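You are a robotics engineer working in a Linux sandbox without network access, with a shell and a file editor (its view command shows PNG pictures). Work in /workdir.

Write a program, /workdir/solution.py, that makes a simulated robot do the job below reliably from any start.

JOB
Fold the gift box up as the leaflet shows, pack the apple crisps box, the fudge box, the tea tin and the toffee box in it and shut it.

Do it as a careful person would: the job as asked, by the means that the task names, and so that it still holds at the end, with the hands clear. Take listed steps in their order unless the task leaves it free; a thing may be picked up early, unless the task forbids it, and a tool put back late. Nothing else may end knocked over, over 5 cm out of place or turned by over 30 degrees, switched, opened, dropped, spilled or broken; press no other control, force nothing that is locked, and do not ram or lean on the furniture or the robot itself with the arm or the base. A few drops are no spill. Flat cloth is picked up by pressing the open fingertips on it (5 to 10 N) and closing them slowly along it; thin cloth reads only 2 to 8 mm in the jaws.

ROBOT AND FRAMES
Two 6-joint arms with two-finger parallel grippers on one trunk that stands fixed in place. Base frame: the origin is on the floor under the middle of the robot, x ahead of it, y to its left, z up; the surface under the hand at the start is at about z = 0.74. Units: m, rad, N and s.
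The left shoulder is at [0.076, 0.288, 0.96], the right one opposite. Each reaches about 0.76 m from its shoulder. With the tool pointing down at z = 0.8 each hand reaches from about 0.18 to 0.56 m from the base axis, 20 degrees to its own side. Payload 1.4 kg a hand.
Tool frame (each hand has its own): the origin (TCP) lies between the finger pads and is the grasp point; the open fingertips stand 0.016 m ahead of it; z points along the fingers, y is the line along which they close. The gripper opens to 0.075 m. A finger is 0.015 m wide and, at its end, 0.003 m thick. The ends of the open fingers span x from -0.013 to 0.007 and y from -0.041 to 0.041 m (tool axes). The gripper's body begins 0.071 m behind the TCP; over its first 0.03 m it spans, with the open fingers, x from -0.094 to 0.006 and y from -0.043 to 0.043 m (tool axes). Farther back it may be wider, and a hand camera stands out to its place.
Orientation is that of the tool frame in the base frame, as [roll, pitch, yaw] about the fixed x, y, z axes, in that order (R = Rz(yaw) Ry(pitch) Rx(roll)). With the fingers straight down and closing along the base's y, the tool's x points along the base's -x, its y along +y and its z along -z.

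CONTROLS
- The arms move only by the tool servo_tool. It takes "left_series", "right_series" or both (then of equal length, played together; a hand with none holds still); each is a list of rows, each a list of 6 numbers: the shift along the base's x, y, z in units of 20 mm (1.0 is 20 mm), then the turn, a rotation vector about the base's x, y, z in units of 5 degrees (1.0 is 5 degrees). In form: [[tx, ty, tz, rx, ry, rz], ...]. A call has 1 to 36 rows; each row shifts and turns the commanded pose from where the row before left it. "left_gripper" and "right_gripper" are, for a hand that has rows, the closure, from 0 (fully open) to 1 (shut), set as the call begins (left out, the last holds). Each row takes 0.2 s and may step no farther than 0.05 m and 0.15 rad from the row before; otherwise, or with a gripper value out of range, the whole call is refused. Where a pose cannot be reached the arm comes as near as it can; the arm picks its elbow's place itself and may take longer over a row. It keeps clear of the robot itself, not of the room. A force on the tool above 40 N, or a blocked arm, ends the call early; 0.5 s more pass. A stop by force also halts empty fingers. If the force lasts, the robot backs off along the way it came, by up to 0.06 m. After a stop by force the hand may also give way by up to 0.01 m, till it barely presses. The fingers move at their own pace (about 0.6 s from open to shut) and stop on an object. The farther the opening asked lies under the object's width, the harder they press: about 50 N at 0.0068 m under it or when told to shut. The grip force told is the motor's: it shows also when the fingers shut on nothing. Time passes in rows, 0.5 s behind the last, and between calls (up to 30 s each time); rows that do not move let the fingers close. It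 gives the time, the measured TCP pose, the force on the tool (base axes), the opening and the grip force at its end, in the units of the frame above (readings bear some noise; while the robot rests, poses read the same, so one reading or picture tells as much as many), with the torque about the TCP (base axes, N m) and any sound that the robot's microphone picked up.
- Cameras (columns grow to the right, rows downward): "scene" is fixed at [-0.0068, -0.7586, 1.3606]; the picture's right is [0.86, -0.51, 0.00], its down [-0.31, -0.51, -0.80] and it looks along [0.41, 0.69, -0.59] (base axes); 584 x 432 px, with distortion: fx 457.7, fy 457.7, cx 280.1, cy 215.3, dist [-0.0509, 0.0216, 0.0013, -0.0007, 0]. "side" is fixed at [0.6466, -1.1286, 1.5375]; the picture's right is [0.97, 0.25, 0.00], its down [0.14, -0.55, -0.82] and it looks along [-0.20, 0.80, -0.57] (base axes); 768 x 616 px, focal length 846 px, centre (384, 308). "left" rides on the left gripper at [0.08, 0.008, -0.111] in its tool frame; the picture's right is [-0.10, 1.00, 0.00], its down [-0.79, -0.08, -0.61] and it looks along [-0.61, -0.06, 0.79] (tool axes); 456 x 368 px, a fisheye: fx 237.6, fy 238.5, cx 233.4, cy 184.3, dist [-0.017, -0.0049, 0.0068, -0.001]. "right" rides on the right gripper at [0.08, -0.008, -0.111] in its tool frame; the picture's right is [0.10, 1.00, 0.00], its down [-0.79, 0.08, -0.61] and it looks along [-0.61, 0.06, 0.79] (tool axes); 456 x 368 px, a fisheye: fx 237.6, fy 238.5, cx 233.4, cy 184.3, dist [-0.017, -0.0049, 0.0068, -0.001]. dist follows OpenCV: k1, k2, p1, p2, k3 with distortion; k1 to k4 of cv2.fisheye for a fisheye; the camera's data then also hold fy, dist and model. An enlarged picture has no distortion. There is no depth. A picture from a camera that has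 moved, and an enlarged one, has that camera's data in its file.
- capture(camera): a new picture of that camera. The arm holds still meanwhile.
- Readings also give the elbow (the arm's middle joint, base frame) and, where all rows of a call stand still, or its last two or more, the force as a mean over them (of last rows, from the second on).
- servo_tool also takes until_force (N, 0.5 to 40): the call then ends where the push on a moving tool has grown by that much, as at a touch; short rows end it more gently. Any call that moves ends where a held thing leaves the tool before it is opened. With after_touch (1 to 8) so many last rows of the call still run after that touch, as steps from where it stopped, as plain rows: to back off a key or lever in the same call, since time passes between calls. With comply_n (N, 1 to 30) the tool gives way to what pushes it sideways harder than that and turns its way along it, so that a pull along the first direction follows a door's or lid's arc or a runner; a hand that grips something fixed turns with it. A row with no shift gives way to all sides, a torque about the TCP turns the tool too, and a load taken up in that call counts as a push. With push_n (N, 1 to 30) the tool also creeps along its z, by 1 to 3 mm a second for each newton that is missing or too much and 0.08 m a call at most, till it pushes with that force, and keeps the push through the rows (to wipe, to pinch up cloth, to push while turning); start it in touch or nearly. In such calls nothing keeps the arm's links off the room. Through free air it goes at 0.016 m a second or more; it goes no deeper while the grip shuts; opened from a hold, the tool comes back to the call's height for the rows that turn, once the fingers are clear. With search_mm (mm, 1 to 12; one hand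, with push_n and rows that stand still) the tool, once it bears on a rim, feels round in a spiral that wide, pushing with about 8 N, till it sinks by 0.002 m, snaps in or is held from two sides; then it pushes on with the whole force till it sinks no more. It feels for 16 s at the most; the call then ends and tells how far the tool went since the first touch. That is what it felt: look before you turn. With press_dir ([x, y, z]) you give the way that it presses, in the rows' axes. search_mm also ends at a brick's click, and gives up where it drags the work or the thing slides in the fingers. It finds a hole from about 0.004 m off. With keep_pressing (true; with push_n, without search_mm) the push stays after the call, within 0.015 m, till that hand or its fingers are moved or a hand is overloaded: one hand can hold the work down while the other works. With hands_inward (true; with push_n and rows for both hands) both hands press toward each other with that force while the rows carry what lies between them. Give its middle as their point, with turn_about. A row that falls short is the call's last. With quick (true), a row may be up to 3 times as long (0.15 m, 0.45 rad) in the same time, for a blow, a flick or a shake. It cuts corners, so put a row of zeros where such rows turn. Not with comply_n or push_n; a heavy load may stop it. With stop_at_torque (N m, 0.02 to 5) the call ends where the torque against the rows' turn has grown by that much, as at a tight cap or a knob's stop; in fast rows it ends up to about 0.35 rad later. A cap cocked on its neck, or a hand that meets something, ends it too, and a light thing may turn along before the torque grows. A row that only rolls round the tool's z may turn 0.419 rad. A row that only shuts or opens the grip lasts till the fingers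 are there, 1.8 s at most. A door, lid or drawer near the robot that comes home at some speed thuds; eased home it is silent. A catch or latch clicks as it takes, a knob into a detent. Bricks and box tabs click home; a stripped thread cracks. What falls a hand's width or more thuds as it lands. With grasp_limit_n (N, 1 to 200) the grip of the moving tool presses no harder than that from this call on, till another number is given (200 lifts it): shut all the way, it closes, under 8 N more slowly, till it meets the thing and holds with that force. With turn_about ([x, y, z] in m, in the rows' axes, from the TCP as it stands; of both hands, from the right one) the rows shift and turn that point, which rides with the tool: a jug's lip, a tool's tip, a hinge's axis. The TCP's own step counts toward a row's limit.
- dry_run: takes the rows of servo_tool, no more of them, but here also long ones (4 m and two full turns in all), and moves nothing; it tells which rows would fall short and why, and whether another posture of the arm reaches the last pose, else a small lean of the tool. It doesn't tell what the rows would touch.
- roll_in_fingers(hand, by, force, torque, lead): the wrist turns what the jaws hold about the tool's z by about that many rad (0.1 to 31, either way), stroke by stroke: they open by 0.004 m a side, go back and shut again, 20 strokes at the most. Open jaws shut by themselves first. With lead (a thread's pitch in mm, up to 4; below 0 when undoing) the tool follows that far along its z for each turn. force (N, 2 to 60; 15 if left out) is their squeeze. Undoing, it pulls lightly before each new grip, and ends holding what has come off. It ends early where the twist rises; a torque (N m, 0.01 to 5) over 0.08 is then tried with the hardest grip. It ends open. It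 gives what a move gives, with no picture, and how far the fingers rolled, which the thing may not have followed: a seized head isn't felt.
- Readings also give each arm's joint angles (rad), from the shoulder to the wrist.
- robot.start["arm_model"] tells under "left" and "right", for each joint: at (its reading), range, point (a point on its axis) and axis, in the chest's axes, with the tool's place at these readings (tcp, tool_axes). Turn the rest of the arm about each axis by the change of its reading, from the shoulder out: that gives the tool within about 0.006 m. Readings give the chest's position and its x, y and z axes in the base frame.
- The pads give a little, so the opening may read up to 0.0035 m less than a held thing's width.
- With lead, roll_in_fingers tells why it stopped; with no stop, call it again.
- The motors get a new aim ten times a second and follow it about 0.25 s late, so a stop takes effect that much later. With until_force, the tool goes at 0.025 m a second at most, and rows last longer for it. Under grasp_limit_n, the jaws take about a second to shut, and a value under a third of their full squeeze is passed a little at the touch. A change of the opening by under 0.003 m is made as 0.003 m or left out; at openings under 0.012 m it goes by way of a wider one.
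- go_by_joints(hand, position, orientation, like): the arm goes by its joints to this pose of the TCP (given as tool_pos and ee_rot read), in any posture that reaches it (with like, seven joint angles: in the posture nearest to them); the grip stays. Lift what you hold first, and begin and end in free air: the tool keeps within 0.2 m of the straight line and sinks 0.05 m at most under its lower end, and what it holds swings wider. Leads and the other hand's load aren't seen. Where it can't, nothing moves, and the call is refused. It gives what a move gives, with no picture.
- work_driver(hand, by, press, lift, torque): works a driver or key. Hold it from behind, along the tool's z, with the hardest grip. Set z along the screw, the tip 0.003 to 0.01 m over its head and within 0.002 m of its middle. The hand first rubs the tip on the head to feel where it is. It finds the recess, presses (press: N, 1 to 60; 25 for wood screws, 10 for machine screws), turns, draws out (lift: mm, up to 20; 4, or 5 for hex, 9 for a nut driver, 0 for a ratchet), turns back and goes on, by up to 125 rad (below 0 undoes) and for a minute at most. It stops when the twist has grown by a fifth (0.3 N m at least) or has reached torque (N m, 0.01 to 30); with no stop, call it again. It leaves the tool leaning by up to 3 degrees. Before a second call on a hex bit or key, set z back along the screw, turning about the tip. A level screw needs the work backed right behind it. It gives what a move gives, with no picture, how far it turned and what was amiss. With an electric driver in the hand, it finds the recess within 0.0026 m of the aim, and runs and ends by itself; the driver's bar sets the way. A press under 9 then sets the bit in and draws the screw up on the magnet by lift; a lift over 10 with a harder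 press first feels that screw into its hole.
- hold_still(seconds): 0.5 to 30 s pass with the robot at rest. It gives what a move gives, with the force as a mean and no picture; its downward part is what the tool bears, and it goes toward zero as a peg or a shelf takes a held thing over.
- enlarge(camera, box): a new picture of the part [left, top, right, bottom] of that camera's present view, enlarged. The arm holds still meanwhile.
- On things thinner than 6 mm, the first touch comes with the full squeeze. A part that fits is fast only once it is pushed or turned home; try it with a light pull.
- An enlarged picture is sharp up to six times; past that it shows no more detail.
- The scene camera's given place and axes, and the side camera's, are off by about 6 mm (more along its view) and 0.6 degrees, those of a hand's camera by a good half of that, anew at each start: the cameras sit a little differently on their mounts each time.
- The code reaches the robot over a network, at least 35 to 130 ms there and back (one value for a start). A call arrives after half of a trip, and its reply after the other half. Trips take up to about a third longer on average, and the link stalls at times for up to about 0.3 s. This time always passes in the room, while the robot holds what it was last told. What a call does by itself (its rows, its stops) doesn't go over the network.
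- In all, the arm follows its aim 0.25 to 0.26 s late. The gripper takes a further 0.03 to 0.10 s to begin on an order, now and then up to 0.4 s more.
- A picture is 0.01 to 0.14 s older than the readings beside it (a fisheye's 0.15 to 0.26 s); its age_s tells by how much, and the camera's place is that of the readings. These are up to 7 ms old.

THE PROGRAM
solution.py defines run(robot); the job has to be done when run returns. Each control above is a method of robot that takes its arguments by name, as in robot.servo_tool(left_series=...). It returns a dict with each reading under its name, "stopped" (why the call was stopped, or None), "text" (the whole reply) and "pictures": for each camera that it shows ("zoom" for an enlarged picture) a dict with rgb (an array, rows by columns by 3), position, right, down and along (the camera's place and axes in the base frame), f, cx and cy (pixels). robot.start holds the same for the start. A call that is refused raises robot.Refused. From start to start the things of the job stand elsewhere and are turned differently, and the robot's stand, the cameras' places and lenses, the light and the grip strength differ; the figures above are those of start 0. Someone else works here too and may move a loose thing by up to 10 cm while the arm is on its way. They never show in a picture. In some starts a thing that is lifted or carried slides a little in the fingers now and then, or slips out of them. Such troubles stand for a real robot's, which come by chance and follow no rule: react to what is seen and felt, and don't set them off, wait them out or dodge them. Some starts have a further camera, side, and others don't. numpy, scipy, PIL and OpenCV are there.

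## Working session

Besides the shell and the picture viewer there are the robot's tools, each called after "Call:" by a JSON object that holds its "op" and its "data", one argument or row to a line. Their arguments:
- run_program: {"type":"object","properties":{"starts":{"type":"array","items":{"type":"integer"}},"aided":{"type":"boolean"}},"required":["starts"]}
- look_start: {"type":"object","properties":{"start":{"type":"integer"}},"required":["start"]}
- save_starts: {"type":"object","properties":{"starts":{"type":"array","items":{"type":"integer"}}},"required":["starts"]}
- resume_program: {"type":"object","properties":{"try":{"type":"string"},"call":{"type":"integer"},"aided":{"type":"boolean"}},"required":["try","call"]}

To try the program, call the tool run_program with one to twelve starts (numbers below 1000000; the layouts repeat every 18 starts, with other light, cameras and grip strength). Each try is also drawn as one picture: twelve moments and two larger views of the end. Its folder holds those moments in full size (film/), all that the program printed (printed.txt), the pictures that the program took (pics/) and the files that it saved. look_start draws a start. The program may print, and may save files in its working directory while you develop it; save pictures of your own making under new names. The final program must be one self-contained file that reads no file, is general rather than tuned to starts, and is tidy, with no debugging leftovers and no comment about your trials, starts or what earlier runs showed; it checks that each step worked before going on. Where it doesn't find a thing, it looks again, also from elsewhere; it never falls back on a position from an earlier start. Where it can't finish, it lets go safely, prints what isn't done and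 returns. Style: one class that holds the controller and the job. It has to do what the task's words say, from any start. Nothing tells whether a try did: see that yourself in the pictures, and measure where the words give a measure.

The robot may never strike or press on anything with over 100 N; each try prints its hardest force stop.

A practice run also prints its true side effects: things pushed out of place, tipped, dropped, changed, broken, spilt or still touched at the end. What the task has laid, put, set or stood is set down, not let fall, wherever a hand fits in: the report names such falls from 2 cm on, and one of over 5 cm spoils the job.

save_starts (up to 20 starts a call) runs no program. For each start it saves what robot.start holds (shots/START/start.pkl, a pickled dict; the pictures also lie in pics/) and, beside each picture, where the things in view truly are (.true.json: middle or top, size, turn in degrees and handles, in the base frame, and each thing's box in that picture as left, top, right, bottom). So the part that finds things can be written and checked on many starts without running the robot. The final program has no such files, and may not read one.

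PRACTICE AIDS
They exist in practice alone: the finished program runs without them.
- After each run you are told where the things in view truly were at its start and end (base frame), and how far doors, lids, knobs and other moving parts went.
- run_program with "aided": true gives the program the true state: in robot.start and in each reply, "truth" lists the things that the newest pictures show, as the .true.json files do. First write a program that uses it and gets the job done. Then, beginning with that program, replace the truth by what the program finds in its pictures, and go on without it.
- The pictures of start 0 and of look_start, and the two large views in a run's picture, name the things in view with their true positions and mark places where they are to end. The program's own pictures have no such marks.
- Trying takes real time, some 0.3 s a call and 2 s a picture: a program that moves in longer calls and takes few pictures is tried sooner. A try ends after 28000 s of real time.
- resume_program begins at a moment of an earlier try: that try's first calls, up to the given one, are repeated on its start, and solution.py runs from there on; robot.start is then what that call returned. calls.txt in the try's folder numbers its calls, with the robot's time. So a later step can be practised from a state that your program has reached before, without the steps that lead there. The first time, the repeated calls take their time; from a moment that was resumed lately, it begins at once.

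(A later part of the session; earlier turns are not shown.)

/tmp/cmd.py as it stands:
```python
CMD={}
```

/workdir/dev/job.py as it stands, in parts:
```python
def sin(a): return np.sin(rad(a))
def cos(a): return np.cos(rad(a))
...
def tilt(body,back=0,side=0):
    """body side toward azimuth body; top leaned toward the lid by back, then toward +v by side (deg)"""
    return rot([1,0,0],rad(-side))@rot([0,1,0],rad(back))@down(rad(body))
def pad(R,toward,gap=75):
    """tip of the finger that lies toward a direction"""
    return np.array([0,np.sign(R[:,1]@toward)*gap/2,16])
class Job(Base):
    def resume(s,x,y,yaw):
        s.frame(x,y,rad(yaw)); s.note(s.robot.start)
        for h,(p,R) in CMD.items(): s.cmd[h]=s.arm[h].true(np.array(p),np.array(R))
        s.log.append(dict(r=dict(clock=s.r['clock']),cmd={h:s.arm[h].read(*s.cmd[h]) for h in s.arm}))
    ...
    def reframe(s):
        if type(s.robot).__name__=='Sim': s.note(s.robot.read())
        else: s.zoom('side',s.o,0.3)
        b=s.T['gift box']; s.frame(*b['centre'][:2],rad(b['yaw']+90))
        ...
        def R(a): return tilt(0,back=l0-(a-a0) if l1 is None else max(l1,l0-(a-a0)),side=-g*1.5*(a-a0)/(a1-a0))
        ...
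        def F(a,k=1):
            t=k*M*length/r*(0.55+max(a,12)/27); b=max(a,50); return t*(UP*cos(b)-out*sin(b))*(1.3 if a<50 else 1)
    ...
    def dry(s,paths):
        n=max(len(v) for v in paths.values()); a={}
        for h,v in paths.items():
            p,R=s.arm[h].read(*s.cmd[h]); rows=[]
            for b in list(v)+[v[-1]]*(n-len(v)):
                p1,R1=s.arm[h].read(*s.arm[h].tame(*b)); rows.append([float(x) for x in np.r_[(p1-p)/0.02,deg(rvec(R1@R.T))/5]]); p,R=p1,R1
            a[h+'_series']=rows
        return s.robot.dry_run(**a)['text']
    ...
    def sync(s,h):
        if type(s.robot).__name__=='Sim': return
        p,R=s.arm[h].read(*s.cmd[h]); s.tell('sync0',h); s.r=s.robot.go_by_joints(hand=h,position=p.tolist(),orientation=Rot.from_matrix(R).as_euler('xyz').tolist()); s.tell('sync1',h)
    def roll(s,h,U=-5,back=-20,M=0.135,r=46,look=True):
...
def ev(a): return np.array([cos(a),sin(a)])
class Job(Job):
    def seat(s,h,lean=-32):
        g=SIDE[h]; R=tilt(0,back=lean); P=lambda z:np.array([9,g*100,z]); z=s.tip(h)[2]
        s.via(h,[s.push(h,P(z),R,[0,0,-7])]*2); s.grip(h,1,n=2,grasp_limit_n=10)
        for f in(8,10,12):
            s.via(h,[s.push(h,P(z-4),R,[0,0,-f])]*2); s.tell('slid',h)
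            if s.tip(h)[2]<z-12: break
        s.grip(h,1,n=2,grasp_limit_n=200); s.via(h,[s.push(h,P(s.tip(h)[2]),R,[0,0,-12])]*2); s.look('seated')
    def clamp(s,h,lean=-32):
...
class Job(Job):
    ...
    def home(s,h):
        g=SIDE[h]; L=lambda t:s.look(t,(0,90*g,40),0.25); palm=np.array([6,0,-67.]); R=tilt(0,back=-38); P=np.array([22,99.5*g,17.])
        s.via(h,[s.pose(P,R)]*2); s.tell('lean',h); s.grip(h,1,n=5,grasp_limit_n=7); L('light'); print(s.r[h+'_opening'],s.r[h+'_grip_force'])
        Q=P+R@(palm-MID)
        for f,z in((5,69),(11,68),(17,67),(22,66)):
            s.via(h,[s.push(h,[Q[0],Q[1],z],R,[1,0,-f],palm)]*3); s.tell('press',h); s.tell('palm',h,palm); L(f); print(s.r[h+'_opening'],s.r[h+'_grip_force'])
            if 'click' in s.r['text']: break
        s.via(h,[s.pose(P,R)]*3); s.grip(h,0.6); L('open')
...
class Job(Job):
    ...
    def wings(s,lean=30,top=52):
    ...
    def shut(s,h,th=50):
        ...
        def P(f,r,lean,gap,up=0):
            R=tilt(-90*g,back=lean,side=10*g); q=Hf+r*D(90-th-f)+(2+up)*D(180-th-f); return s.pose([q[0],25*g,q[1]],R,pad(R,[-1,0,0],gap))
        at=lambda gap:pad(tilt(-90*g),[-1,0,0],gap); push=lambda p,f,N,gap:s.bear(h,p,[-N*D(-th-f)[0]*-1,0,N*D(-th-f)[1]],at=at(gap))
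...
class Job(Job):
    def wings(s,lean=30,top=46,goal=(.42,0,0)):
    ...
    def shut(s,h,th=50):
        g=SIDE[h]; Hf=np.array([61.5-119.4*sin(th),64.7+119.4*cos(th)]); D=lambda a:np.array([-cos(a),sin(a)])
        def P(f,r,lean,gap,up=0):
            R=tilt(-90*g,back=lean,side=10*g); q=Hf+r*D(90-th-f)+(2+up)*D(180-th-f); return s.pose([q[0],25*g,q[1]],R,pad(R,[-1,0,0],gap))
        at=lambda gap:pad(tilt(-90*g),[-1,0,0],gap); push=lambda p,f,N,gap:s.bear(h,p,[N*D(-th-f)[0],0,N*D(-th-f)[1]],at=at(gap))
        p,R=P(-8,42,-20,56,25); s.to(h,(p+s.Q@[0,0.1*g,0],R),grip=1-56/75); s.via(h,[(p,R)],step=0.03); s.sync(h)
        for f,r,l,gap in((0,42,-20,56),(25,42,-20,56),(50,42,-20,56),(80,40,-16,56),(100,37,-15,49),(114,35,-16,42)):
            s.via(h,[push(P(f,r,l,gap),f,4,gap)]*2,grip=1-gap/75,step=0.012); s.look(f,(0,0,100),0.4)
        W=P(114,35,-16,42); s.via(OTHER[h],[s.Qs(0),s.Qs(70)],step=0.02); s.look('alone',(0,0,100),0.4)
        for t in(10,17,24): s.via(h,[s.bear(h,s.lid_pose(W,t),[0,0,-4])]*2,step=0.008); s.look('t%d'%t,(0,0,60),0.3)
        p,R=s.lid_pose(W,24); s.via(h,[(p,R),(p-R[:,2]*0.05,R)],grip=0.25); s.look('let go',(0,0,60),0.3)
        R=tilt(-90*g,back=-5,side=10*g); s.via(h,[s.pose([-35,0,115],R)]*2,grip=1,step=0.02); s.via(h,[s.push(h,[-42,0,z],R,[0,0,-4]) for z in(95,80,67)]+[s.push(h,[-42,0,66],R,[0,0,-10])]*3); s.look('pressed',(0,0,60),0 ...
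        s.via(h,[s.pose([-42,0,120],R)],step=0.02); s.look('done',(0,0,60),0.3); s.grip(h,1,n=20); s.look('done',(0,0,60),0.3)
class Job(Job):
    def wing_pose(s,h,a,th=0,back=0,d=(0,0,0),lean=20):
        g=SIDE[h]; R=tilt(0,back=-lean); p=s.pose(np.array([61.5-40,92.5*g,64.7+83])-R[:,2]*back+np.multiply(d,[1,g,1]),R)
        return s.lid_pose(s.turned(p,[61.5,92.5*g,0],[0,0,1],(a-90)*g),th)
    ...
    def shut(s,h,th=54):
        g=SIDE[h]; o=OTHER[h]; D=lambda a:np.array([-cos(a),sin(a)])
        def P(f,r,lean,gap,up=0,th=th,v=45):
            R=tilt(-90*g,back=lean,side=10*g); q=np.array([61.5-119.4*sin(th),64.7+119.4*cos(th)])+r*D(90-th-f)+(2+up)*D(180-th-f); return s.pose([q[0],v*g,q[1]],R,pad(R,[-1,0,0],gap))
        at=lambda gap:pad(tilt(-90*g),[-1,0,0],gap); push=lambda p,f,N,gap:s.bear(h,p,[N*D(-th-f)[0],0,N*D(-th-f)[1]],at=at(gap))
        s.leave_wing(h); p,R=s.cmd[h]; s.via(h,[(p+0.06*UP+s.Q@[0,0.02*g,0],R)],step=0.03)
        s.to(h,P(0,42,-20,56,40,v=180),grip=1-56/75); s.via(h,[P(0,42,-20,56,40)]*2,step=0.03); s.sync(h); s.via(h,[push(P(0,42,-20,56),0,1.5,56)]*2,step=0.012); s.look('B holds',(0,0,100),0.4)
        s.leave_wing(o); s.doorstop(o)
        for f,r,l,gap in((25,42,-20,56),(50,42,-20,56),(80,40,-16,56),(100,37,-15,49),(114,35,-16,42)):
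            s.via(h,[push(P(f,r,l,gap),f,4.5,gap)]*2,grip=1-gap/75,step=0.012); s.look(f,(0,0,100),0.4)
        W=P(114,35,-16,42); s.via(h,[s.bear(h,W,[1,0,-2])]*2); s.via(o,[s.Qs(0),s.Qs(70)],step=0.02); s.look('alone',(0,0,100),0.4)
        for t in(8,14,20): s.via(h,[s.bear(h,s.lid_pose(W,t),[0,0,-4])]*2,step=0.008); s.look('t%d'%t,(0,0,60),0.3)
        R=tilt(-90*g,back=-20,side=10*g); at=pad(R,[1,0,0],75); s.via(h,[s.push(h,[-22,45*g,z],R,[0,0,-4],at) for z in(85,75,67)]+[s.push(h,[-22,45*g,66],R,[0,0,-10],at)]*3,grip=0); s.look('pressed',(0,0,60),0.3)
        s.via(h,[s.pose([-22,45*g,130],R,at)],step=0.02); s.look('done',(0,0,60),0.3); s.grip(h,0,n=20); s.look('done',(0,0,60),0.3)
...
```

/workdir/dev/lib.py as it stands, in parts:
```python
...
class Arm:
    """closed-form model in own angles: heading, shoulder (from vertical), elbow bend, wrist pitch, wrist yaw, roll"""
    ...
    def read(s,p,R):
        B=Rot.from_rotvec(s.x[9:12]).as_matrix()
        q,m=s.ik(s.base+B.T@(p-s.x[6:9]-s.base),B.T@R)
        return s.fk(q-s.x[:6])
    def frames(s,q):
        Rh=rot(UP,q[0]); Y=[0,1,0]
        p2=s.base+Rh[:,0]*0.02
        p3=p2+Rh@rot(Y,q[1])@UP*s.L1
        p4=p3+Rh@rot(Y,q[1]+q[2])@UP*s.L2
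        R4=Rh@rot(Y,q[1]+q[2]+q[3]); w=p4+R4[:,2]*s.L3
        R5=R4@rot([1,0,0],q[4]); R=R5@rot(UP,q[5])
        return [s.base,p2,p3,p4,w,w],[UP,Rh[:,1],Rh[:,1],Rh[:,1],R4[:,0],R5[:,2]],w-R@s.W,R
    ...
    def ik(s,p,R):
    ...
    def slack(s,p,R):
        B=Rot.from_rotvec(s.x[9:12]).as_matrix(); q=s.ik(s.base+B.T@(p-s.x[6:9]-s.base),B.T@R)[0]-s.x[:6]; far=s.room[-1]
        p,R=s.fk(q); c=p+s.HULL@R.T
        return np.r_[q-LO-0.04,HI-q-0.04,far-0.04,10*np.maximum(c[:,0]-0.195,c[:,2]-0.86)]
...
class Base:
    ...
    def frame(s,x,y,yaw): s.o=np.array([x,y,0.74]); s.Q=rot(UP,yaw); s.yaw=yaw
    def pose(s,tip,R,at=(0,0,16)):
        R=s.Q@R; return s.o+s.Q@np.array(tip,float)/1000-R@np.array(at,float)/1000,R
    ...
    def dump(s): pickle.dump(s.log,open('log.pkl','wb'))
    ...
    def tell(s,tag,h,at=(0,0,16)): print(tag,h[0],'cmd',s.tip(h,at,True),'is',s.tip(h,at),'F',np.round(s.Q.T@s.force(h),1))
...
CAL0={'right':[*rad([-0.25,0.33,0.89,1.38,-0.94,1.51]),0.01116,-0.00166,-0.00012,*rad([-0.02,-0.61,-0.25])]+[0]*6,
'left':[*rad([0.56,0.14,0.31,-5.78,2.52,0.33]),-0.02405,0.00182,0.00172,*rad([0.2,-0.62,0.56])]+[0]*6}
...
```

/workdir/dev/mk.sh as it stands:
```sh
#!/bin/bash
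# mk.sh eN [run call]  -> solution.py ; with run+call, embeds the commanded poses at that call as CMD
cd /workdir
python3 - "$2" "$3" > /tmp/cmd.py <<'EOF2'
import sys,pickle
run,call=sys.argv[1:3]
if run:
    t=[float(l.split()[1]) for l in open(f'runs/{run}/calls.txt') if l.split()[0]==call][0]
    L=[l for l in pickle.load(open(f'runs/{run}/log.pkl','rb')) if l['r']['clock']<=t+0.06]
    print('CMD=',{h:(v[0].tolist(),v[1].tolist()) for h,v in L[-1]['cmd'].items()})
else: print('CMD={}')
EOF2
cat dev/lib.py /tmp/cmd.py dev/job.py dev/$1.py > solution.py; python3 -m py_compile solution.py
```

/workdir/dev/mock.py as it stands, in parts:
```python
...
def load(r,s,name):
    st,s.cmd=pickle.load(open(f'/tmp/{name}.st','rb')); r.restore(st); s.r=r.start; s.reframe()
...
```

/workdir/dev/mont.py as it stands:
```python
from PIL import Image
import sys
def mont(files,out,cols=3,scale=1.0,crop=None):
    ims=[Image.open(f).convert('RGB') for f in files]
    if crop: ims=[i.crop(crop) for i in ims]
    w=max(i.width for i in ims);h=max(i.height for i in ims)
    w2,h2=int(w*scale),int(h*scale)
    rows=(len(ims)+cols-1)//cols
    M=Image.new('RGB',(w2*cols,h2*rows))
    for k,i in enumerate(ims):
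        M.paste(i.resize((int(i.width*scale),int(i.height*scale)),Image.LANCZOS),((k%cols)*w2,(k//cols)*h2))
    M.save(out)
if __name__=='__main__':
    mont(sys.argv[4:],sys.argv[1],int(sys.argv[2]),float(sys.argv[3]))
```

Call:
{"op": "run_program", "data": {
  "starts": [0],
  "aided": true
}}

```text
start 0: the program ran to its end; ended at 48 s after 501 calls; force stops 0; side effects: none; picture: runs/084_start0/film.png
truly, at the start (base frame, m): gift box middle [0.342, -0.112, 0.741], turned -74.0 degrees; apple crisps box middle [0.467, 0.264, 0.755], turned 56.0 degrees; gift box inside top [0.346, -0.111, 0.743], turned -74.0 degrees; fudge box middle [0.469, 0.147, 0.753], turned 85.0 degrees; tea tin middle [0.338, -0.477, 0.756], turned -158.0 degrees; toffee box middle [0.572, -0.274, 0.752], turned 176.0 degrees; gift box left wall top middle [0.296, 0.052, 0.741], turned to 0.0 degrees (shut 90.0, open 0.0); gift box left inner wall middle [0.287, 0.085, 0.741], turned to 0.0 degrees (shut 90.0, open 0.0); gift box left outer wall middle [0.306, 0.018, 0.741], turned to 0.0 degrees (shut 90.0, open 0.0); gift box left back ear middle [0.396, 0.036, 0.741], turned to 0.0 degrees (shut 90.0, open 0.0); gift box left front ear middle [0.219, -0.014, 0.741], turned to -0.0 degrees (shut 90.0, open 0.0); gift box right front ear middle [0.287, -0.259, 0.741], turned to -0.0 degrees (shut 90.0, open 0.0); gift box right outer wall middle [0.378, -0.242, 0.741], turned to 0.0 degrees (shut 90.0, open 0.0); gift box left lid wing middle [0.489, 0.049, 0.741], turned to 0.0 degrees (shut 90.0, open 0.0); gift box right wall top middle [0.387, -0.275, 0.741], turned to 0.0 degrees (shut 90.0, open 0.0); gift box back wall middle [0.431, -0.087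, 0.741], turned to -0.0 degrees (shut 90.0, open 0.0)
truly, at the end (base frame, m): gift box middle [0.342, -0.112, 0.741], turned -74.0 degrees; apple crisps box middle [0.467, 0.264, 0.755], turned 56.0 degrees; gift box inside top [0.346, -0.111, 0.743], turned -74.0 degrees; fudge box middle [0.469, 0.147, 0.753], turned 85.0 degrees; tea tin middle [0.338, -0.477, 0.756], turned -158.0 degrees; toffee box middle [0.572, -0.274, 0.752], turned 176.0 degrees; gift box right outer wall middle [0.378, -0.242, 0.741], turned to 0.0 degrees (shut 90.0, open 0.0); gift box right front ear middle [0.287, -0.259, 0.741], turned to -0.0 degrees (shut 90.0, open 0.0); gift box right wall top middle [0.387, -0.275, 0.741], turned to 0.0 degrees (shut 90.0, open 0.0); gift box right inner wall middle [0.396, -0.308, 0.741], turned to 0.0 degrees (shut 90.0, open 0.0); gift box right back ear middle [0.464, -0.21, 0.741], turned to 0.0 degrees (shut 90.0, open 0.0); gift box front wall middle [0.252, -0.137, 0.741], turned to 0.0 degrees (shut 90.0, open 0.0); gift box left inner wall middle [0.287, 0.085, 0.741], turned to 0.0 degrees (shut 90.0, open 0.0); gift box back wall middle [0.431, -0.087, 0.741], turned to -0.0 degrees (shut 90.0, open 0.0); gift box left wall top middle [0.296, 0.052, 0.741], turned to 0.0 degrees (shut 90.0, open 0.0); gift box left back ear middle [0.396, 0.036, 0.741], turned to 0.0 degrees (shut 90.0, open 0.0)
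truly, parts that move: gift box left wall top turns from 90 (shut) to 0 (open) degrees: 0 at the start, 0 to 0 on the way, 0 at the end; gift box left inner wall turns from 90 (shut) to 0 (open) degrees: 0 at the start, 0 to 0 on the way, 0 at the end; gift box left outer wall turns from 90 (shut) to 0 (open) degrees: 0 at the start, 0 to 0 on the way, 0 at the end; gift box left back ear turns from 90 (shut) to 0 (open) degrees: 0 at the start, 0 to 0 on the way, 0 at the end; gift box left front ear turns from 90 (shut) to 0 (open) degrees: -0 at the start, -0 to -0 on the way, -0 at the end; gift box right front ear turns from 90 (shut) to 0 (open) degrees: -0 at the start, -0 to -0 on the way, -0 at the end; gift box right outer wall turns from 90 (shut) to 0 (open) degrees: 0 at the start, 0 to 0 on the way, 0 at the end; gift box left lid wing turns from 90 (shut) to 0 (open) degrees: 0 at the start, 0 to 0 on the way, 0 at the end
every row is in reach
every row is in reach
every row is in reach
```

```bash
cd /workdir; cat > /tmp/d.py <<'E'
import pickle,re,collections
D=pickle.load(open('runs/084_start0/dry.pkl','rb'))
print(sum('other arm' in t for T,t in D),sum(t.startswith('every') for T,t in D),len(D))
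for T,t in [d for d in D if 'other arm' in d[1]][:3]: print(t[:700],'\n')
for T,t in [d for d in D if 'other arm' not in d[1] and not d[1].startswith('every')][:2]: print(t[:400],'\n')
E
python3 /tmp/d.py
```

```text
70 429 500
left hand would fall short: row 20 (row 20: the arm would meet the other arm; short by 0.004 m and 0.0 rad; another posture of the arm reaches the last pose) 

left hand would fall short: row 20 (row 20: the arm would meet the other arm; short by 0.004 m and 0.0 rad; another posture of the arm reaches the last pose) 

left hand would fall short: row 27 (row 27: the arm would meet the other arm; short by 0.004 m and 0.0 rad; another posture of the arm reaches the last pose) 

right hand would fall short: row 4, 5, 6, 7, 8, 9, 10, 11, 12, 13, 14, 15, 16, 17, 18, 19, 20, 21, 22, 23, 24, 25, 26, 27, 29, 30 (row 4: the arm would meet the robot's body; short by 0.005 m and 0.052 rad; no clear posture reaches the last pose from here; it does with the tool turned by [-0.105, -0.017, -0.244] rad about the base axes) 
```

```bash
cd /workdir; cat > /tmp/d.py <<'E'
import pickle,re,collections
exec(open('/workdir/dev/lib.py').read()); CMD={}
exec(open('/workdir/dev/job.py').read())
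D=pickle.load(open('runs/084_start0/dry.pkl','rb')); A={h:Arm(h) for h in SIDE}
s=Job.__new__(Job); s.frame(.42,0,0); home={h:s.pose([-80,230*g,200],tilt(0)) for h,g in SIDE.items()}
def pts(h,pose):
    q,_=A[h].ik(*pose); P,ax,p,R=A[h].frames(q); out={}
    out['tip']=p; out['W']=P[4]; out['J4']=P[3]; out['el']=P[2]; out['palm']=p+R@[-.044,0,-.08]; out['cam']=p+R@[.08,0,-.111]
    return out
n=0
for T,t in D:
    if 'other arm' in t:
        L=[l for l in t.split('\n') if 'other arm' in l]; h=L[0].split()[0]; k=int(re.search(r'\(row (\d+)',L[0]).group(1)); f=max(0,(k-4)/26)
        P={a:pts(a,(T[a][0][0]+(T[a][1][0]-T[a][0][0])*f,T[a][0][1])) for a in SIDE}; H=pts(OTHER[h],home[OTHER[h]])
        b=min((np.linalg.norm(x-y),i,j) for i,x in P[h].items() for j,y in P[OTHER[h]].items()); c=min((np.linalg.norm(x-y),i,j) for i,x in P[h].items() for j,y in H.items())
        n+=1
        if n<25: print(len(L),h[0],t.split('short: ')[1].split('(')[0][:30],'| both %.3f %s %s'%b,'| home %.3f %s %s'%c)
E
python3 /tmp/d.py
```

```text
1 l row 20  | both 0.099 palm palm | home 0.275 W tip
1 l row 20  | both 0.100 tip cam | home 0.249 palm palm
1 l row 27  | both 0.105 W palm | home 0.233 J4 palm
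1 l row 20  | both 0.127 W W | home 0.258 palm tip
1 r row 29  | both 0.040 palm palm | home 0.230 palm tip
1 l row 19  | both 0.137 palm W | home 0.343 palm palm
1 l row 23  | both 0.087 palm cam | home 0.247 W W
1 r row 28  | both 0.072 palm palm | home 0.241 W tip
1 l row 24  | both 0.115 J4 palm | home 0.324 J4 palm
1 l row 28  | both 0.099 tip palm | home 0.323 cam palm
1 l row 24  | both 0.062 cam W | home 0.288 cam palm
1 l row 21  | both 0.087 palm tip | home 0.199 W tip
1 r row 17  | both 0.118 W palm | home 0.277 W tip
1 l row 30  | both 0.065 cam tip | home 0.251 W palm
1 r row 4  | both 0.110 W palm | home 0.268 W tip
1 r row 29  | both 0.067 palm cam | home 0.208 palm tip
1 l row 11  | both 0.143 palm W | home 0.324 palm tip
1 r row 13  | both 0.138 W tip | home 0.264 W tip
1 l row 28  | both 0.030 tip tip | home 0.246 tip tip
1 l row 24  | both 0.133 palm W | home 0.209 W palm
1 l row 21  | both 0.121 tip palm | home 0.339 palm tip
1 l row 27  | both 0.074 palm tip | home 0.254 palm tip
1 l row 27  | both 0.112 palm tip | home 0.230 W palm
1 r row 29  | both 0.059 tip tip | home 0.303 tip tip
```

```bash
cd /workdir; cat > /tmp/d.py <<'E'
import pickle,re,collections
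from scipy.optimize import least_squares
exec(open('/workdir/dev/lib.py').read()); CMD={}
exec(open('/workdir/dev/job.py').read())
D=pickle.load(open('runs/084_start0/dry.pkl','rb')); A={h:Arm(h) for h in SIDE}
names=['fing','fwide','palm','motor','cam','stick','W','J5','J5b','link4','fore']
def seg(a,b,n): return np.linspace(a,b,n)
def cloud(h,pose):
    q,_=A[h].ik(*pose); P,ax,p,R=A[h].frames(q); t=lambda v:p+np.array(v)@R.T/1000
    parts=[t(np.r_[seg([0,40,12],[0,45,-60],5),seg([0,-40,12],[0,-45,-60],5)]),t(np.r_[seg([-20,42,-15],[-80,45,-60],5),seg([-20,-42,-15],[-80,-45,-60],5)]),
      t([[x,y,-78] for x in(-83,-57,-31,-5) for y in(-32,0,32)]),t(seg([-44,0,-100],[-44,0,-150],3)),t([[80,y,z] for y in(-8,8) for z in(-111,-125)]),t(seg([0,0,-115],[60,0,-120],4)),
      [P[4]],seg(P[4],P[4]-ax[4]*0.06,3)[1:],seg(P[4],P[4]+ax[4]*0.03,2)[1:],seg(P[4],P[3],3)[1:],seg(P[3],P[2],8)[1:]]
    return np.concatenate(parts),np.concatenate([[i]*len(x) for i,x in enumerate(parts)])
def table(T,f):
    (a,ia),(b,ib)=[cloud(h,(T[h][0][0]+(T[h][1][0]-T[h][0][0])*f,T[h][0][1])) for h in SIDE]; d=np.linalg.norm(a[:,None]-b[None],axis=2)
    return np.array([[d[ia==i][:,ib==j].min() for j in range(len(names))] for i in range(len(names))])*1000
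B=[];F=[]
for T,t in D:
    if 'other arm' in t:
        k=int(re.search(r'\(row (\d+)',t).group(1))
        if k>4: B.append(table(T,(k-4.5)/26))
    elif t.startswith('every'): F.append(np.min([table(T,f) for f in(0.7,0.85,1)],0))
B=np.array(B);F=np.array(F); r0=np.array([8,8,12,29,20,10,35,30,30,35,35])+10.
c=lambda X,r:(X-r[:,None]-r[None]).min((1,2))
r=least_squares(lambda r:np.r_[c(B,r),np.minimum(c(F,r),0),(r-r0)*0.2],r0,loss='soft_l1',f_scale=4).x
print(dict(zip(names,r.round()))); print(np.sort(c(B,r)).round()); print(np.sort(c(F,r))[:25].round())
E
python3 /tmp/d.py
```

```text
{'fing': np.float64(1.0), 'fwide': np.float64(6.0), 'palm': np.float64(3.0), 'motor': np.float64(-7.0), 'cam': np.float64(5.0), 'stick': np.float64(-1.0), 'W': np.float64(-18.0), 'J5': np.float64(17.0), 'J5b': np.float64(3.0), 'link4': np.float64(-3.0), 'fore': np.float64(-39.0)}
[-6. -3. -2. -1. -1. -1.  0.  0.  0.  1.  2.  2.  3.  3.  4.  5.  6.  7.  7.  7.  9.  9.  9. 10. 11. 13. 14. 15. 16. 18. 19. 20. 21. 22. 23. 23. 25. 25. 26. 27. 27. 29. 29. 29. 30. 33. 33. 33. 34.
 34. 35. 35. 36. 36. 36. 37. 37. 38. 38. 39. 39. 40. 41. 43. 43. 46. 46. 48. 59.]
[-18. -15. -14. -14. -14. -13. -13. -12. -12. -11. -10.  -9.  -8.  -8.  -8.  -7.  -7.  -7.  -7.  -6.  -6.  -6.  -6.  -5.  -5.]
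```

```bash
cd /workdir; cat >> /tmp/d.py <<'E'
r=r0-10
def who(X): 
    Y=X-r[:,None]-r[None]; i,j=np.unravel_index(Y.argmin(),Y.shape); return round(Y.min()),names[i],names[j]
print(sorted(who(x) for x in B)); print(sorted(who(x) for x in F)[:60])
E
python3 /tmp/d.py | tail -2 | tr -d "'"
```

```text
[(-22, J5, cam), (-19, cam, J5), (-18, cam, J5), (-18, palm, motor), (-16, W, cam), (-16, palm, palm), (-15, fing, palm), (-15, motor, cam), (-14, J5, cam), (-12, palm, fing), (-12, palm, fwide), (-12, palm, palm), (-11, fwide, palm), (-10, cam, fwide), (-10, fing, fwide), (-10, stick, fwide), (-9, fwide, fing), (-9, fwide, palm), (-8, cam, cam), (-8, fing, palm), (-8, fwide, fwide), (-7, fing, palm), (-7, fwide, fing), (-7, palm, palm), (-5, J5, cam), (-4, cam, link4), (-4, fwide, cam), (-4, fwide, palm), (-4, palm, palm), (-1, fing, J5), (0, J5, palm), (0, fing, fwide), (0, fing, fwide), (0, fing, palm), (3, cam, palm), (3, palm, J5), (4, J5b, J5), (5, motor, cam), (6, palm, fing), (6, palm, palm), (7, J5, palm), (7, cam, J5), (9, palm, palm), (11, J5, fwide), (11, J5, palm), (12, fing, W), (12, fwide, palm), (12, link4, fwide), (12, palm, J5), (13, fwide, J5), (13, link4, palm), (14, J5, palm), (14, fing, J5), (15, J5, W), (15, palm, J5), (16, fwide, link4), (17, fwide, J5), (18, J5, fwide), (18, palm, J5), (20, J5, fwide), (20, fwide, J5), (21, fore, J5), (21, fwide, J5), (22, fwide, J5), (23, fing, J5), (24, palm, J5), (25, J5, fing), (25, fwide, J5), (28, J5, J5)]
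[(-68, link4, W), (-63, link4, link4), (-61, W, J5), (-61, link4, fore), (-58, link4, link4), (-57, J5b, link4), (-56, fore, W), (-54, W, J5), (-53, J5, link4), (-53, motor, link4), (-51, link4, J5), (-51, motor, link4), (-50, motor, J5), (-49, link4, J5b), (-48, link4, link4), (-48, motor, link4), (-47, J5, J5b), (-47, J5b, motor), (-46, J5, motor), (-46, link4, W), (-46, link4, fore), (-45, fore, link4), (-44, link4, J5b), (-44, motor, J5), (-43, W, link4), (-43, motor, J5), (-42, J5, cam), (-42, J5, link4), (-41, cam, J5), (-41, palm, link4), (-40, link4, J5), (-39, link4, J5), (-39, palm, W), (-38, link4, fore), (-37, J5b, cam), (-37, link4, cam), (-37, motor, J5), (-37, motor, W), (-36, W, fwide), (-36, link4, palm), (-36, link4, palm), (-36, stick, link4), (-34, cam, link4), (-34, fwide, motor), (-34, motor, cam), (-34, palm, motor), (-33, J5, cam), (-33, link4, motor), (-33, motor, cam), (-33, palm, J5), (-32, link4, cam), (-32, palm, W), (-31, link4, J5), (-30, cam, J5), (-30, cam, cam), (-29, J5, cam), (-29, W, fwide), (-29, fing, J5), (-29, link4, palm), (-28, cam, cam)]
```

```bash
cd /workdir
cat > dev/gap.py <<'E'
NAMES=['fing','fwide','palm','motor','cam','stick','W','J5','J5b','link4','fore']; RAD=np.array([8,8,10,29,17,10,35,42,30,35,35])
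def cloud(A,pose,gap=40):
    seg=np.linspace; q,_=A.ik(*pose); P,ax,p,R=A.frames(q); t=lambda v:p+np.array(v)@R.T/1000; y=gap/2
    parts=[t(np.r_[seg([0,y,10],[0,y+12,-60],5),seg([0,-y,10],[0,-y-12,-60],5)]),t(np.r_[seg([-15,y+3,-15],[-80,y+12,-60],5),seg([-15,-y-3,-15],[-80,-y-12,-60],5)]),
      t([[x,y,-78] for x in(-83,-57,-31,-5) for y in(-32,0,32)]),t(seg([-44,0,-100],[-44,0,-150],3)),t([[80,y,z] for y in(-8,8) for z in(-111,-125)]),t(seg([0,0,-115],[60,0,-120],4)),
      [P[4]],seg(P[4],P[4]-ax[4]*0.06,3)[1:],seg(P[4],P[4]+ax[4]*0.03,2)[1:],seg(P[4],P[3],3)[1:],seg(P[3],P[2],8)[1:]]
    return np.concatenate(parts),np.concatenate([[i]*len(x) for i,x in enumerate(parts)])
def clearance(s,L,R):
    (a,ia),(b,ib)=cloud(s.arm['left'],L),cloud(s.arm['right'],R); d=np.linalg.norm(a[:,None]-b[None],axis=2)*1000-RAD[ia][:,None]-RAD[ib][None]
    i,j=np.unravel_index(d.argmin(),d.shape); return round(d.min()),NAMES[ia[i]],NAMES[ib[j]]
E
cat > /tmp/t.py <<'E'
exec(open('/workdir/dev/lib.py').read()); CMD={}
exec(open('/workdir/dev/job.py').read()); exec(open('/workdir/dev/gap.py').read())
s=Job.__new__(Job); s.arm={h:Arm(h) for h in SIDE}
for h in SIDE: s.arm[h].x=np.array(CAL0[h])
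names=[f'lo{i+1}' for i in range(6)]+[f'hi{i+1}' for i in range(6)]+['far']+['hull']*10
def rep(tag,h,p):
    g=s.arm[h].slack(*p); q=s.arm[h].ik(*p)[0]; print(tag,h[0],np.round(deg(q)),{names[i]:round(float(v),2) for i,v in enumerate(g) if v<0.1})
E
cat > /tmp/u.py <<'E'
exec(open('/tmp/t.py').read())
s.frame(.435,0,0); D=lambda a:np.array([-cos(a),sin(a)]); g=-1
def P(f,r,body,lean,side,gap,v,th=54):
    R=tilt(body,back=lean,side=side*g); q=np.array([61.5-119.4*sin(th),64.7+119.4*cos(th)])+r*D(90-th-f)+2*D(180-th-f); return s.pose([q[0],v*g,q[1]],R,pad(R,[-1,0,0],gap))
A=s.wing_pose('left',92,54); A2=s.wing_pose('left',92,54,0,(-2,0,27)); rep('A','left',A); rep('A2','left',A2)
for body,lean,side,gap,v in((90,-20,10,56,45),(90,-20,25,56,60),(90,-5,30,56,60),(0,-20,20,0,55),(-30,-20,20,0,55),(-90,-20,20,56,55),(-75,-20,25,56,55)):
    B=P(0,42,body,lean,side,gap,v); rep((body,lean,side,v),'right',B); print('    ',clearance(s,A,B),clearance(s,A2,B),clearance(s,s.arm['left'].read(*A2),s.arm['right'].read(*B)))
E
python3 /tmp/u.py; head -12 runs/083_start0/printed.txt | cut -c1-200
```

```text
A l [-49.  30. 137. -52. -47. -20.] {}
A2 l [-53.  23. 140. -48. -50. -22.] {}
(90, -20, 10, 45) r [ 45.  19.  83.  57.   7. -45.] {}
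     (42, 'J5', 'palm') (43, 'palm', 'fwide') (29, 'J5', 'palm')
(90, -20, 25, 60) r [ 37.   9.  98.  42.  -6. -47.] {}
     (72, 'J5', 'fwide') (80, 'palm', 'fwide') (58, 'J5', 'fwide')
(90, -5, 30, 60) r [ 30.  17.  87.  55. -23. -54.] {}
     (95, 'J5', 'fwide') (99, 'palm', 'fwide') (81, 'J5', 'fwide')
(0, -20, 20, 55) r [32. 10. 98. 44. -5. 37.] {}
     (84, 'fwide', 'fing') (88, 'fwide', 'fing') (75, 'fwide', 'fing')
(-30, -20, 20, 55) r [ 30.   7. 103.  42.  -6.  65.] {}
     (64, 'J5', 'cam') (61, 'J5', 'cam') (51, 'J5', 'cam')
(-90, -20, 20, 55) r [ 28.   5. 109.  39.  -7. 123.] {'hi6': -0.12}
     (90, 'J5', 'cam') (96, 'J5', 'cam') (76, 'J5', 'cam')
(-75, -20, 25, 55) r [ 26.   6. 109.  36. -12. 108.] {}
     (83, 'J5', 'cam') (87, 'J5', 'cam') (69, 'J5', 'cam')
sync0 l cmd [ 61.5 153.  204.1] is [ 61.1 154.1 204.5] F [-2.2  2.3 -1. ]
sync1 l cmd [ 61.5 153.  204.1] is [ 61.3 154.3 204.8] F [-0.3  1.  -0.5]
sync0 r cmd [  61.5 -153.   204.1] is [  60.9 -153.8  206.4] F [-2.5 -0.3 -1.3]
sync1 r cmd [  61.5 -153.   204.1] is [  61.  -154.2  205.5] F [-1.4  0.   0. ]
0.002 0.002
610.9 folded rwt=81 rlw=93 row=90 riw=98 llw=93 rbe=90 lwt=82 tf=-19 liw=97 | box [0.43, -0.002, 0.742] -1.0 0
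614.6 tilted rwt=81 rlw=95 rfe=90 row=90 riw=98 llw=93 rbe=90 lwt=82 low=90 liw=97 | box [0.437, -0.001, 0.741] 0.0 0
tilt l cmd [-33.2  93.3  72.7] is [-30.3  89.4  82.5] F [ 1.6 -0.4  1.7]
[-126.3   87.2  110.3]
tilt r cmd [-33.2 -93.3  72.7] is [-28.7 -90.1  82.2] F [-0.3 -0.2  2.4]
[-124.9  -87.9  109.4]
618.4 left wing rwt=81 rlw=88 rfe=90 llw=93 lwt=82 low=90 lbe=90 lid=52 liw=97 fw=90 | box [0.438, 0.0, 0.742] 1.0 0
```

```bash
cd /workdir; python3 - <<'E'
t=open('dev/job.py').read(); i=t.rindex('class Job(Job):'); a,b=t[:i],t[i:]
b=b.replace('lean=20','lean=22').replace('v=45):','v=58):').replace('R=tilt(-90*g,back=lean,side=10*g); q=','R=tilt(-90*g,back=lean,side=24*g); q=').replace('P(0,42,-20,','P(0,42,-12,').replace('(25,42,-20,56),(50,42,-20,56)','(25,42,-14,56),(50,42,-16,56)').replace('R=tilt(-90*g,back=-20,side=10*g)','R=tilt(-90*g,back=-20,side=24*g)').replace('[-22,45*g','[-22,58*g')
open('dev/job.py','w').write(a+b)
t=open('dev/job.py').read().replace("s.tell('sync0',h); ","").replace("; s.tell('sync1',h)",""); open('dev/job.py','w').write(t)
E
cat > dev/e69.py <<'E'
def run(robot,cal=CAL0):
    s=Job(robot,cal); s.resume(.392,-.042,11)
    try: s.reframe(); s.wings(); s.reframe(); s.shut('right')
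    finally: s.dump()
E
bash dev/mk.sh e69 079_start0 425
```

```text
(no output)
```

Call:
{"op": "resume_program", "data": {
  "try": "079_start0",
  "call": 425,
  "aided": true
}}

```text
start 0: the program ran to its end; ended at 664 s after 54 calls; force stops 0; side effects: none; picture: runs/085_start0/film.png
truly, at the start (base frame, m): gift box middle [0.342, -0.112, 0.741], turned -74.0 degrees; apple crisps box middle [0.467, 0.264, 0.755], turned 56.0 degrees; gift box inside top [0.346, -0.111, 0.743], turned -74.0 degrees; fudge box middle [0.469, 0.147, 0.753], turned 85.0 degrees; tea tin middle [0.338, -0.477, 0.756], turned -158.0 degrees; toffee box middle [0.572, -0.274, 0.752], turned 176.0 degrees; gift box left wall top middle [0.296, 0.052, 0.741], turned to 0.0 degrees (shut 90.0, open 0.0); gift box left inner wall middle [0.287, 0.085, 0.741], turned to 0.0 degrees (shut 90.0, open 0.0); gift box left outer wall middle [0.306, 0.018, 0.741], turned to 0.0 degrees (shut 90.0, open 0.0); gift box left back ear middle [0.396, 0.036, 0.741], turned to 0.0 degrees (shut 90.0, open 0.0); gift box left front ear middle [0.219, -0.014, 0.741], turned to -0.0 degrees (shut 90.0, open 0.0); gift box right front ear middle [0.287, -0.259, 0.741], turned to -0.0 degrees (shut 90.0, open 0.0); gift box right outer wall middle [0.378, -0.242, 0.741], turned to 0.0 degrees (shut 90.0, open 0.0); gift box left lid wing middle [0.489, 0.049, 0.741], turned to 0.0 degrees (shut 90.0, open 0.0); gift box right wall top middle [0.387, -0.275, 0.741], turned to 0.0 degrees (shut 90.0, open 0.0); gift box back wall middle [0.431, -0.087, 0.741], turned to -0.0 degrees (shut 90.0, open 0.0)
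truly, at the end (base frame, m): gift box middle [0.444, 0.004, 0.741], turned -87.0 degrees; apple crisps box middle [0.467, 0.264, 0.755], turned 56.0 degrees; gift box inside top [0.448, 0.005, 0.743], turned -87.0 degrees; fudge box middle [0.466, 0.159, 0.753], turned 91.0 degrees; tea tin middle [0.338, -0.477, 0.756], turned -158.0 degrees; toffee box middle [0.572, -0.274, 0.752], turned 176.0 degrees; gift box tuck flap middle [0.367, 0.001, 0.849], turned to 29.6 degrees (shut 90.0, open 0.0); gift box left wall top middle [0.439, 0.104, 0.805], turned to 83.5 degrees (shut 90.0, open 0.0); gift box left lid wing middle [0.435, 0.097, 0.807], turned to 88.4 degrees (shut 90.0, open 0.0); gift box right lid wing middle [0.444, -0.088, 0.807], turned to 88.4 degrees (shut 90.0, open 0.0); gift box left outer wall middle [0.439, 0.108, 0.773], turned to 89.6 degrees (shut 90.0, open 0.0); gift box right wall top middle [0.449, -0.096, 0.805], turned to 81.1 degrees (shut 90.0, open 0.0); gift box left inner wall middle [0.439, 0.101, 0.774], turned to 95.8 degrees (shut 90.0, open 0.0); gift box lid middle [0.449, 0.005, 0.828], turned to 65.3 degrees (shut 90.0, open 0.0); gift box right front ear middle [0.415, -0.097, 0.772], turned to 89.6 degrees (shut 90.0, open 0.0); gift box front wall middle [0.383, 0.001, 0.773], turned to 90.0 degrees (shut 90.0, open 0.0)
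truly, parts that move: gift box left wall top turns from 90 (shut) to 0 (open) degrees: 0 at the start, 0 to 83.5 on the way, 83.5 at the end; gift box left inner wall turns from 90 (shut) to 0 (open) degrees: 0 at the start, 0 to 96.8 on the way, 95.8 at the end; gift box left outer wall turns from 90 (shut) to 0 (open) degrees: 0 at the start, 0 to 89.6 on the way, 89.6 at the end; gift box left back ear turns from 90 (shut) to 0 (open) degrees: 0 at the start, 0 to 89.6 on the way, 89.5 at the end; gift box left front ear turns from 90 (shut) to 0 (open) degrees: -0 at the start, -0 to 89.6 on the way, 89.6 at the end; gift box right front ear turns from 90 (shut) to 0 (open) degrees: -0 at the start, -0 to 89.6 on the way, 89.6 at the end; gift box right outer wall turns from 90 (shut) to 0 (open) degrees: 0 at the start, 0 to 89.6 on the way, 89.6 at the end; gift box left lid wing turns from 90 (shut) to 0 (open) degrees: 0 at the start, -1.4 to 93.6 on the way, 88.4 at the end
0.002 0.002
610.9 folded rwt=81 rlw=94 row=90 riw=98 llw=93 rbe=90 lwt=82 tf=-15 liw=97 | box [0.43, -0.002, 0.742] 0.0 0
614.6 tilted rwt=81 rlw=95 rfe=90 row=90 riw=98 llw=94 rbe=90 lwt=82 low=90 liw=97 | box [0.437, -0.001, 0.741] 0.0 0
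tilt l cmd [-32.9  93.2  72.8] is [-29.2  89.4  83.2] F [ 2.  -0.2  2.4]
[-126.2   87.1  107.6]
tilt r cmd [-32.9 -93.2  72.8] is [-28.5 -90.   83.3] F [-0.6 -0.2  1.6]
[-125.5  -86.5  107.6]
618.4 left wing rwt=81 rlw=88 rfe=90 llw=93 lwt=82 low=90 lbe=90 lid=52 liw=97 fw=90 | box [0.439, 0.0, 0.742] 1.0 0
628.4 B holds rwt=81 rlw=88 llw=93 lwt=82 low=90 lbe=90 lid=52 tf=-12 liw=97 fw=90 | box [0.438, 0.001, 0.741] 0.0 0
632.1 left wing rwt=81 rlw=88 rfe=90 llw=88 lwt=82 low=90 lbe=90 lid=50 liw=97 | box [0.441, -0.007, 0.744] -6.0 2
stop l cmd [-66.6 107.   23.3] is [-42.6  90.   62. ] F [-0.2 -1.9  9.3]
639.4 stop rwt=81 rlw=88 llw=88 lwt=82 low=90 lbe=90 lid=49 liw=97 fw=90 | box [0.439, -0.008, 0.745] -7.0 4
640.9 25 rwt=81 rlw=88 llw=88 lwt=82 low=90 lbe=90 lid=54 tf=12 liw=97 fw=90 | box [0.439, -0.008, 0.746] -7.0 4
642.1 50 rwt=81 rlw=88 llw=88 lwt=82 low=90 lbe=90 lid=54 tf=41 liw=97 fw=90 | box [0.439, -0.008, 0.744] -7.0 3
643.6 80 rwt=81 rlw=88 llw=89 lwt=83 low=90 lbe=90 lid=54 tf=75 liw=97 fw=90 | box [0.441, -0.006, 0.741] -5.0 0
644.9 100 rwt=81 rlw=88 llw=92 lwt=83 low=90 lbe=90 lid=55 tf=72 liw=96 fw=89 | box [0.458, 0.005, 0.741] 5.0 0
646.0 114 rwt=81 rlw=88 llw=92 lwt=84 low=90 lbe=90 lid=55 tf=69 liw=96 fw=88 | box [0.465, 0.011, 0.742] 9.0 0
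649.7 alone rwt=81 rlw=88 rfe=90 riw=98 llw=88 lwt=84 low=90 lid=61 tf=53 liw=96 | box [0.465, 0.013, 0.741] 11.0 0
651.5 t8 rwt=81 rlw=89 rfe=90 riw=98 llw=89 lwt=84 low=90 tf=38 liw=96 fw=89 | box [0.464, 0.013, 0.747] 11.0 5
652.8 t14 rwt=81 rlw=89 rfe=90 row=90 riw=98 llw=89 lwt=84 low=90 tf=38 fw=89 | box [0.464, 0.013, 0.75] 11.0 8
654.1 t20 rwt=81 rlw=89 rfe=90 row=90 riw=98 llw=89 lwt=84 low=90 tf=38 fw=89 | box [0.464, 0.013, 0.751] 11.0 9
657.2 pressed rwt=81 rlw=89 rfe=90 riw=98 llw=89 lwt=84 low=90 tf=26 liw=96 fw=90 | box [0.456, 0.016, 0.741] 7.0 0
659.1 done rwt=81 rlw=88 rfe=90 llw=88 lwt=84 low=90 lid=65 tf=30 liw=96 fw=90 | box [0.444, 0.004, 0.741] 3.0 0
663.8 done rwt=81 rlw=88 rfe=90 llw=88 lwt=84 low=90 lid=65 tf=30 liw=96 fw=90 | box [0.444, 0.004, 0.741] 3.0 0
```

```bash
cd /workdir; F=$(ls runs/085_start0/pics/*zoom.png | tail -17); python3 dev/mont.py /tmp/m.png 4 0.5 $(echo $F | cut -d' ' -f3-14)
```

```text
(no output)
```

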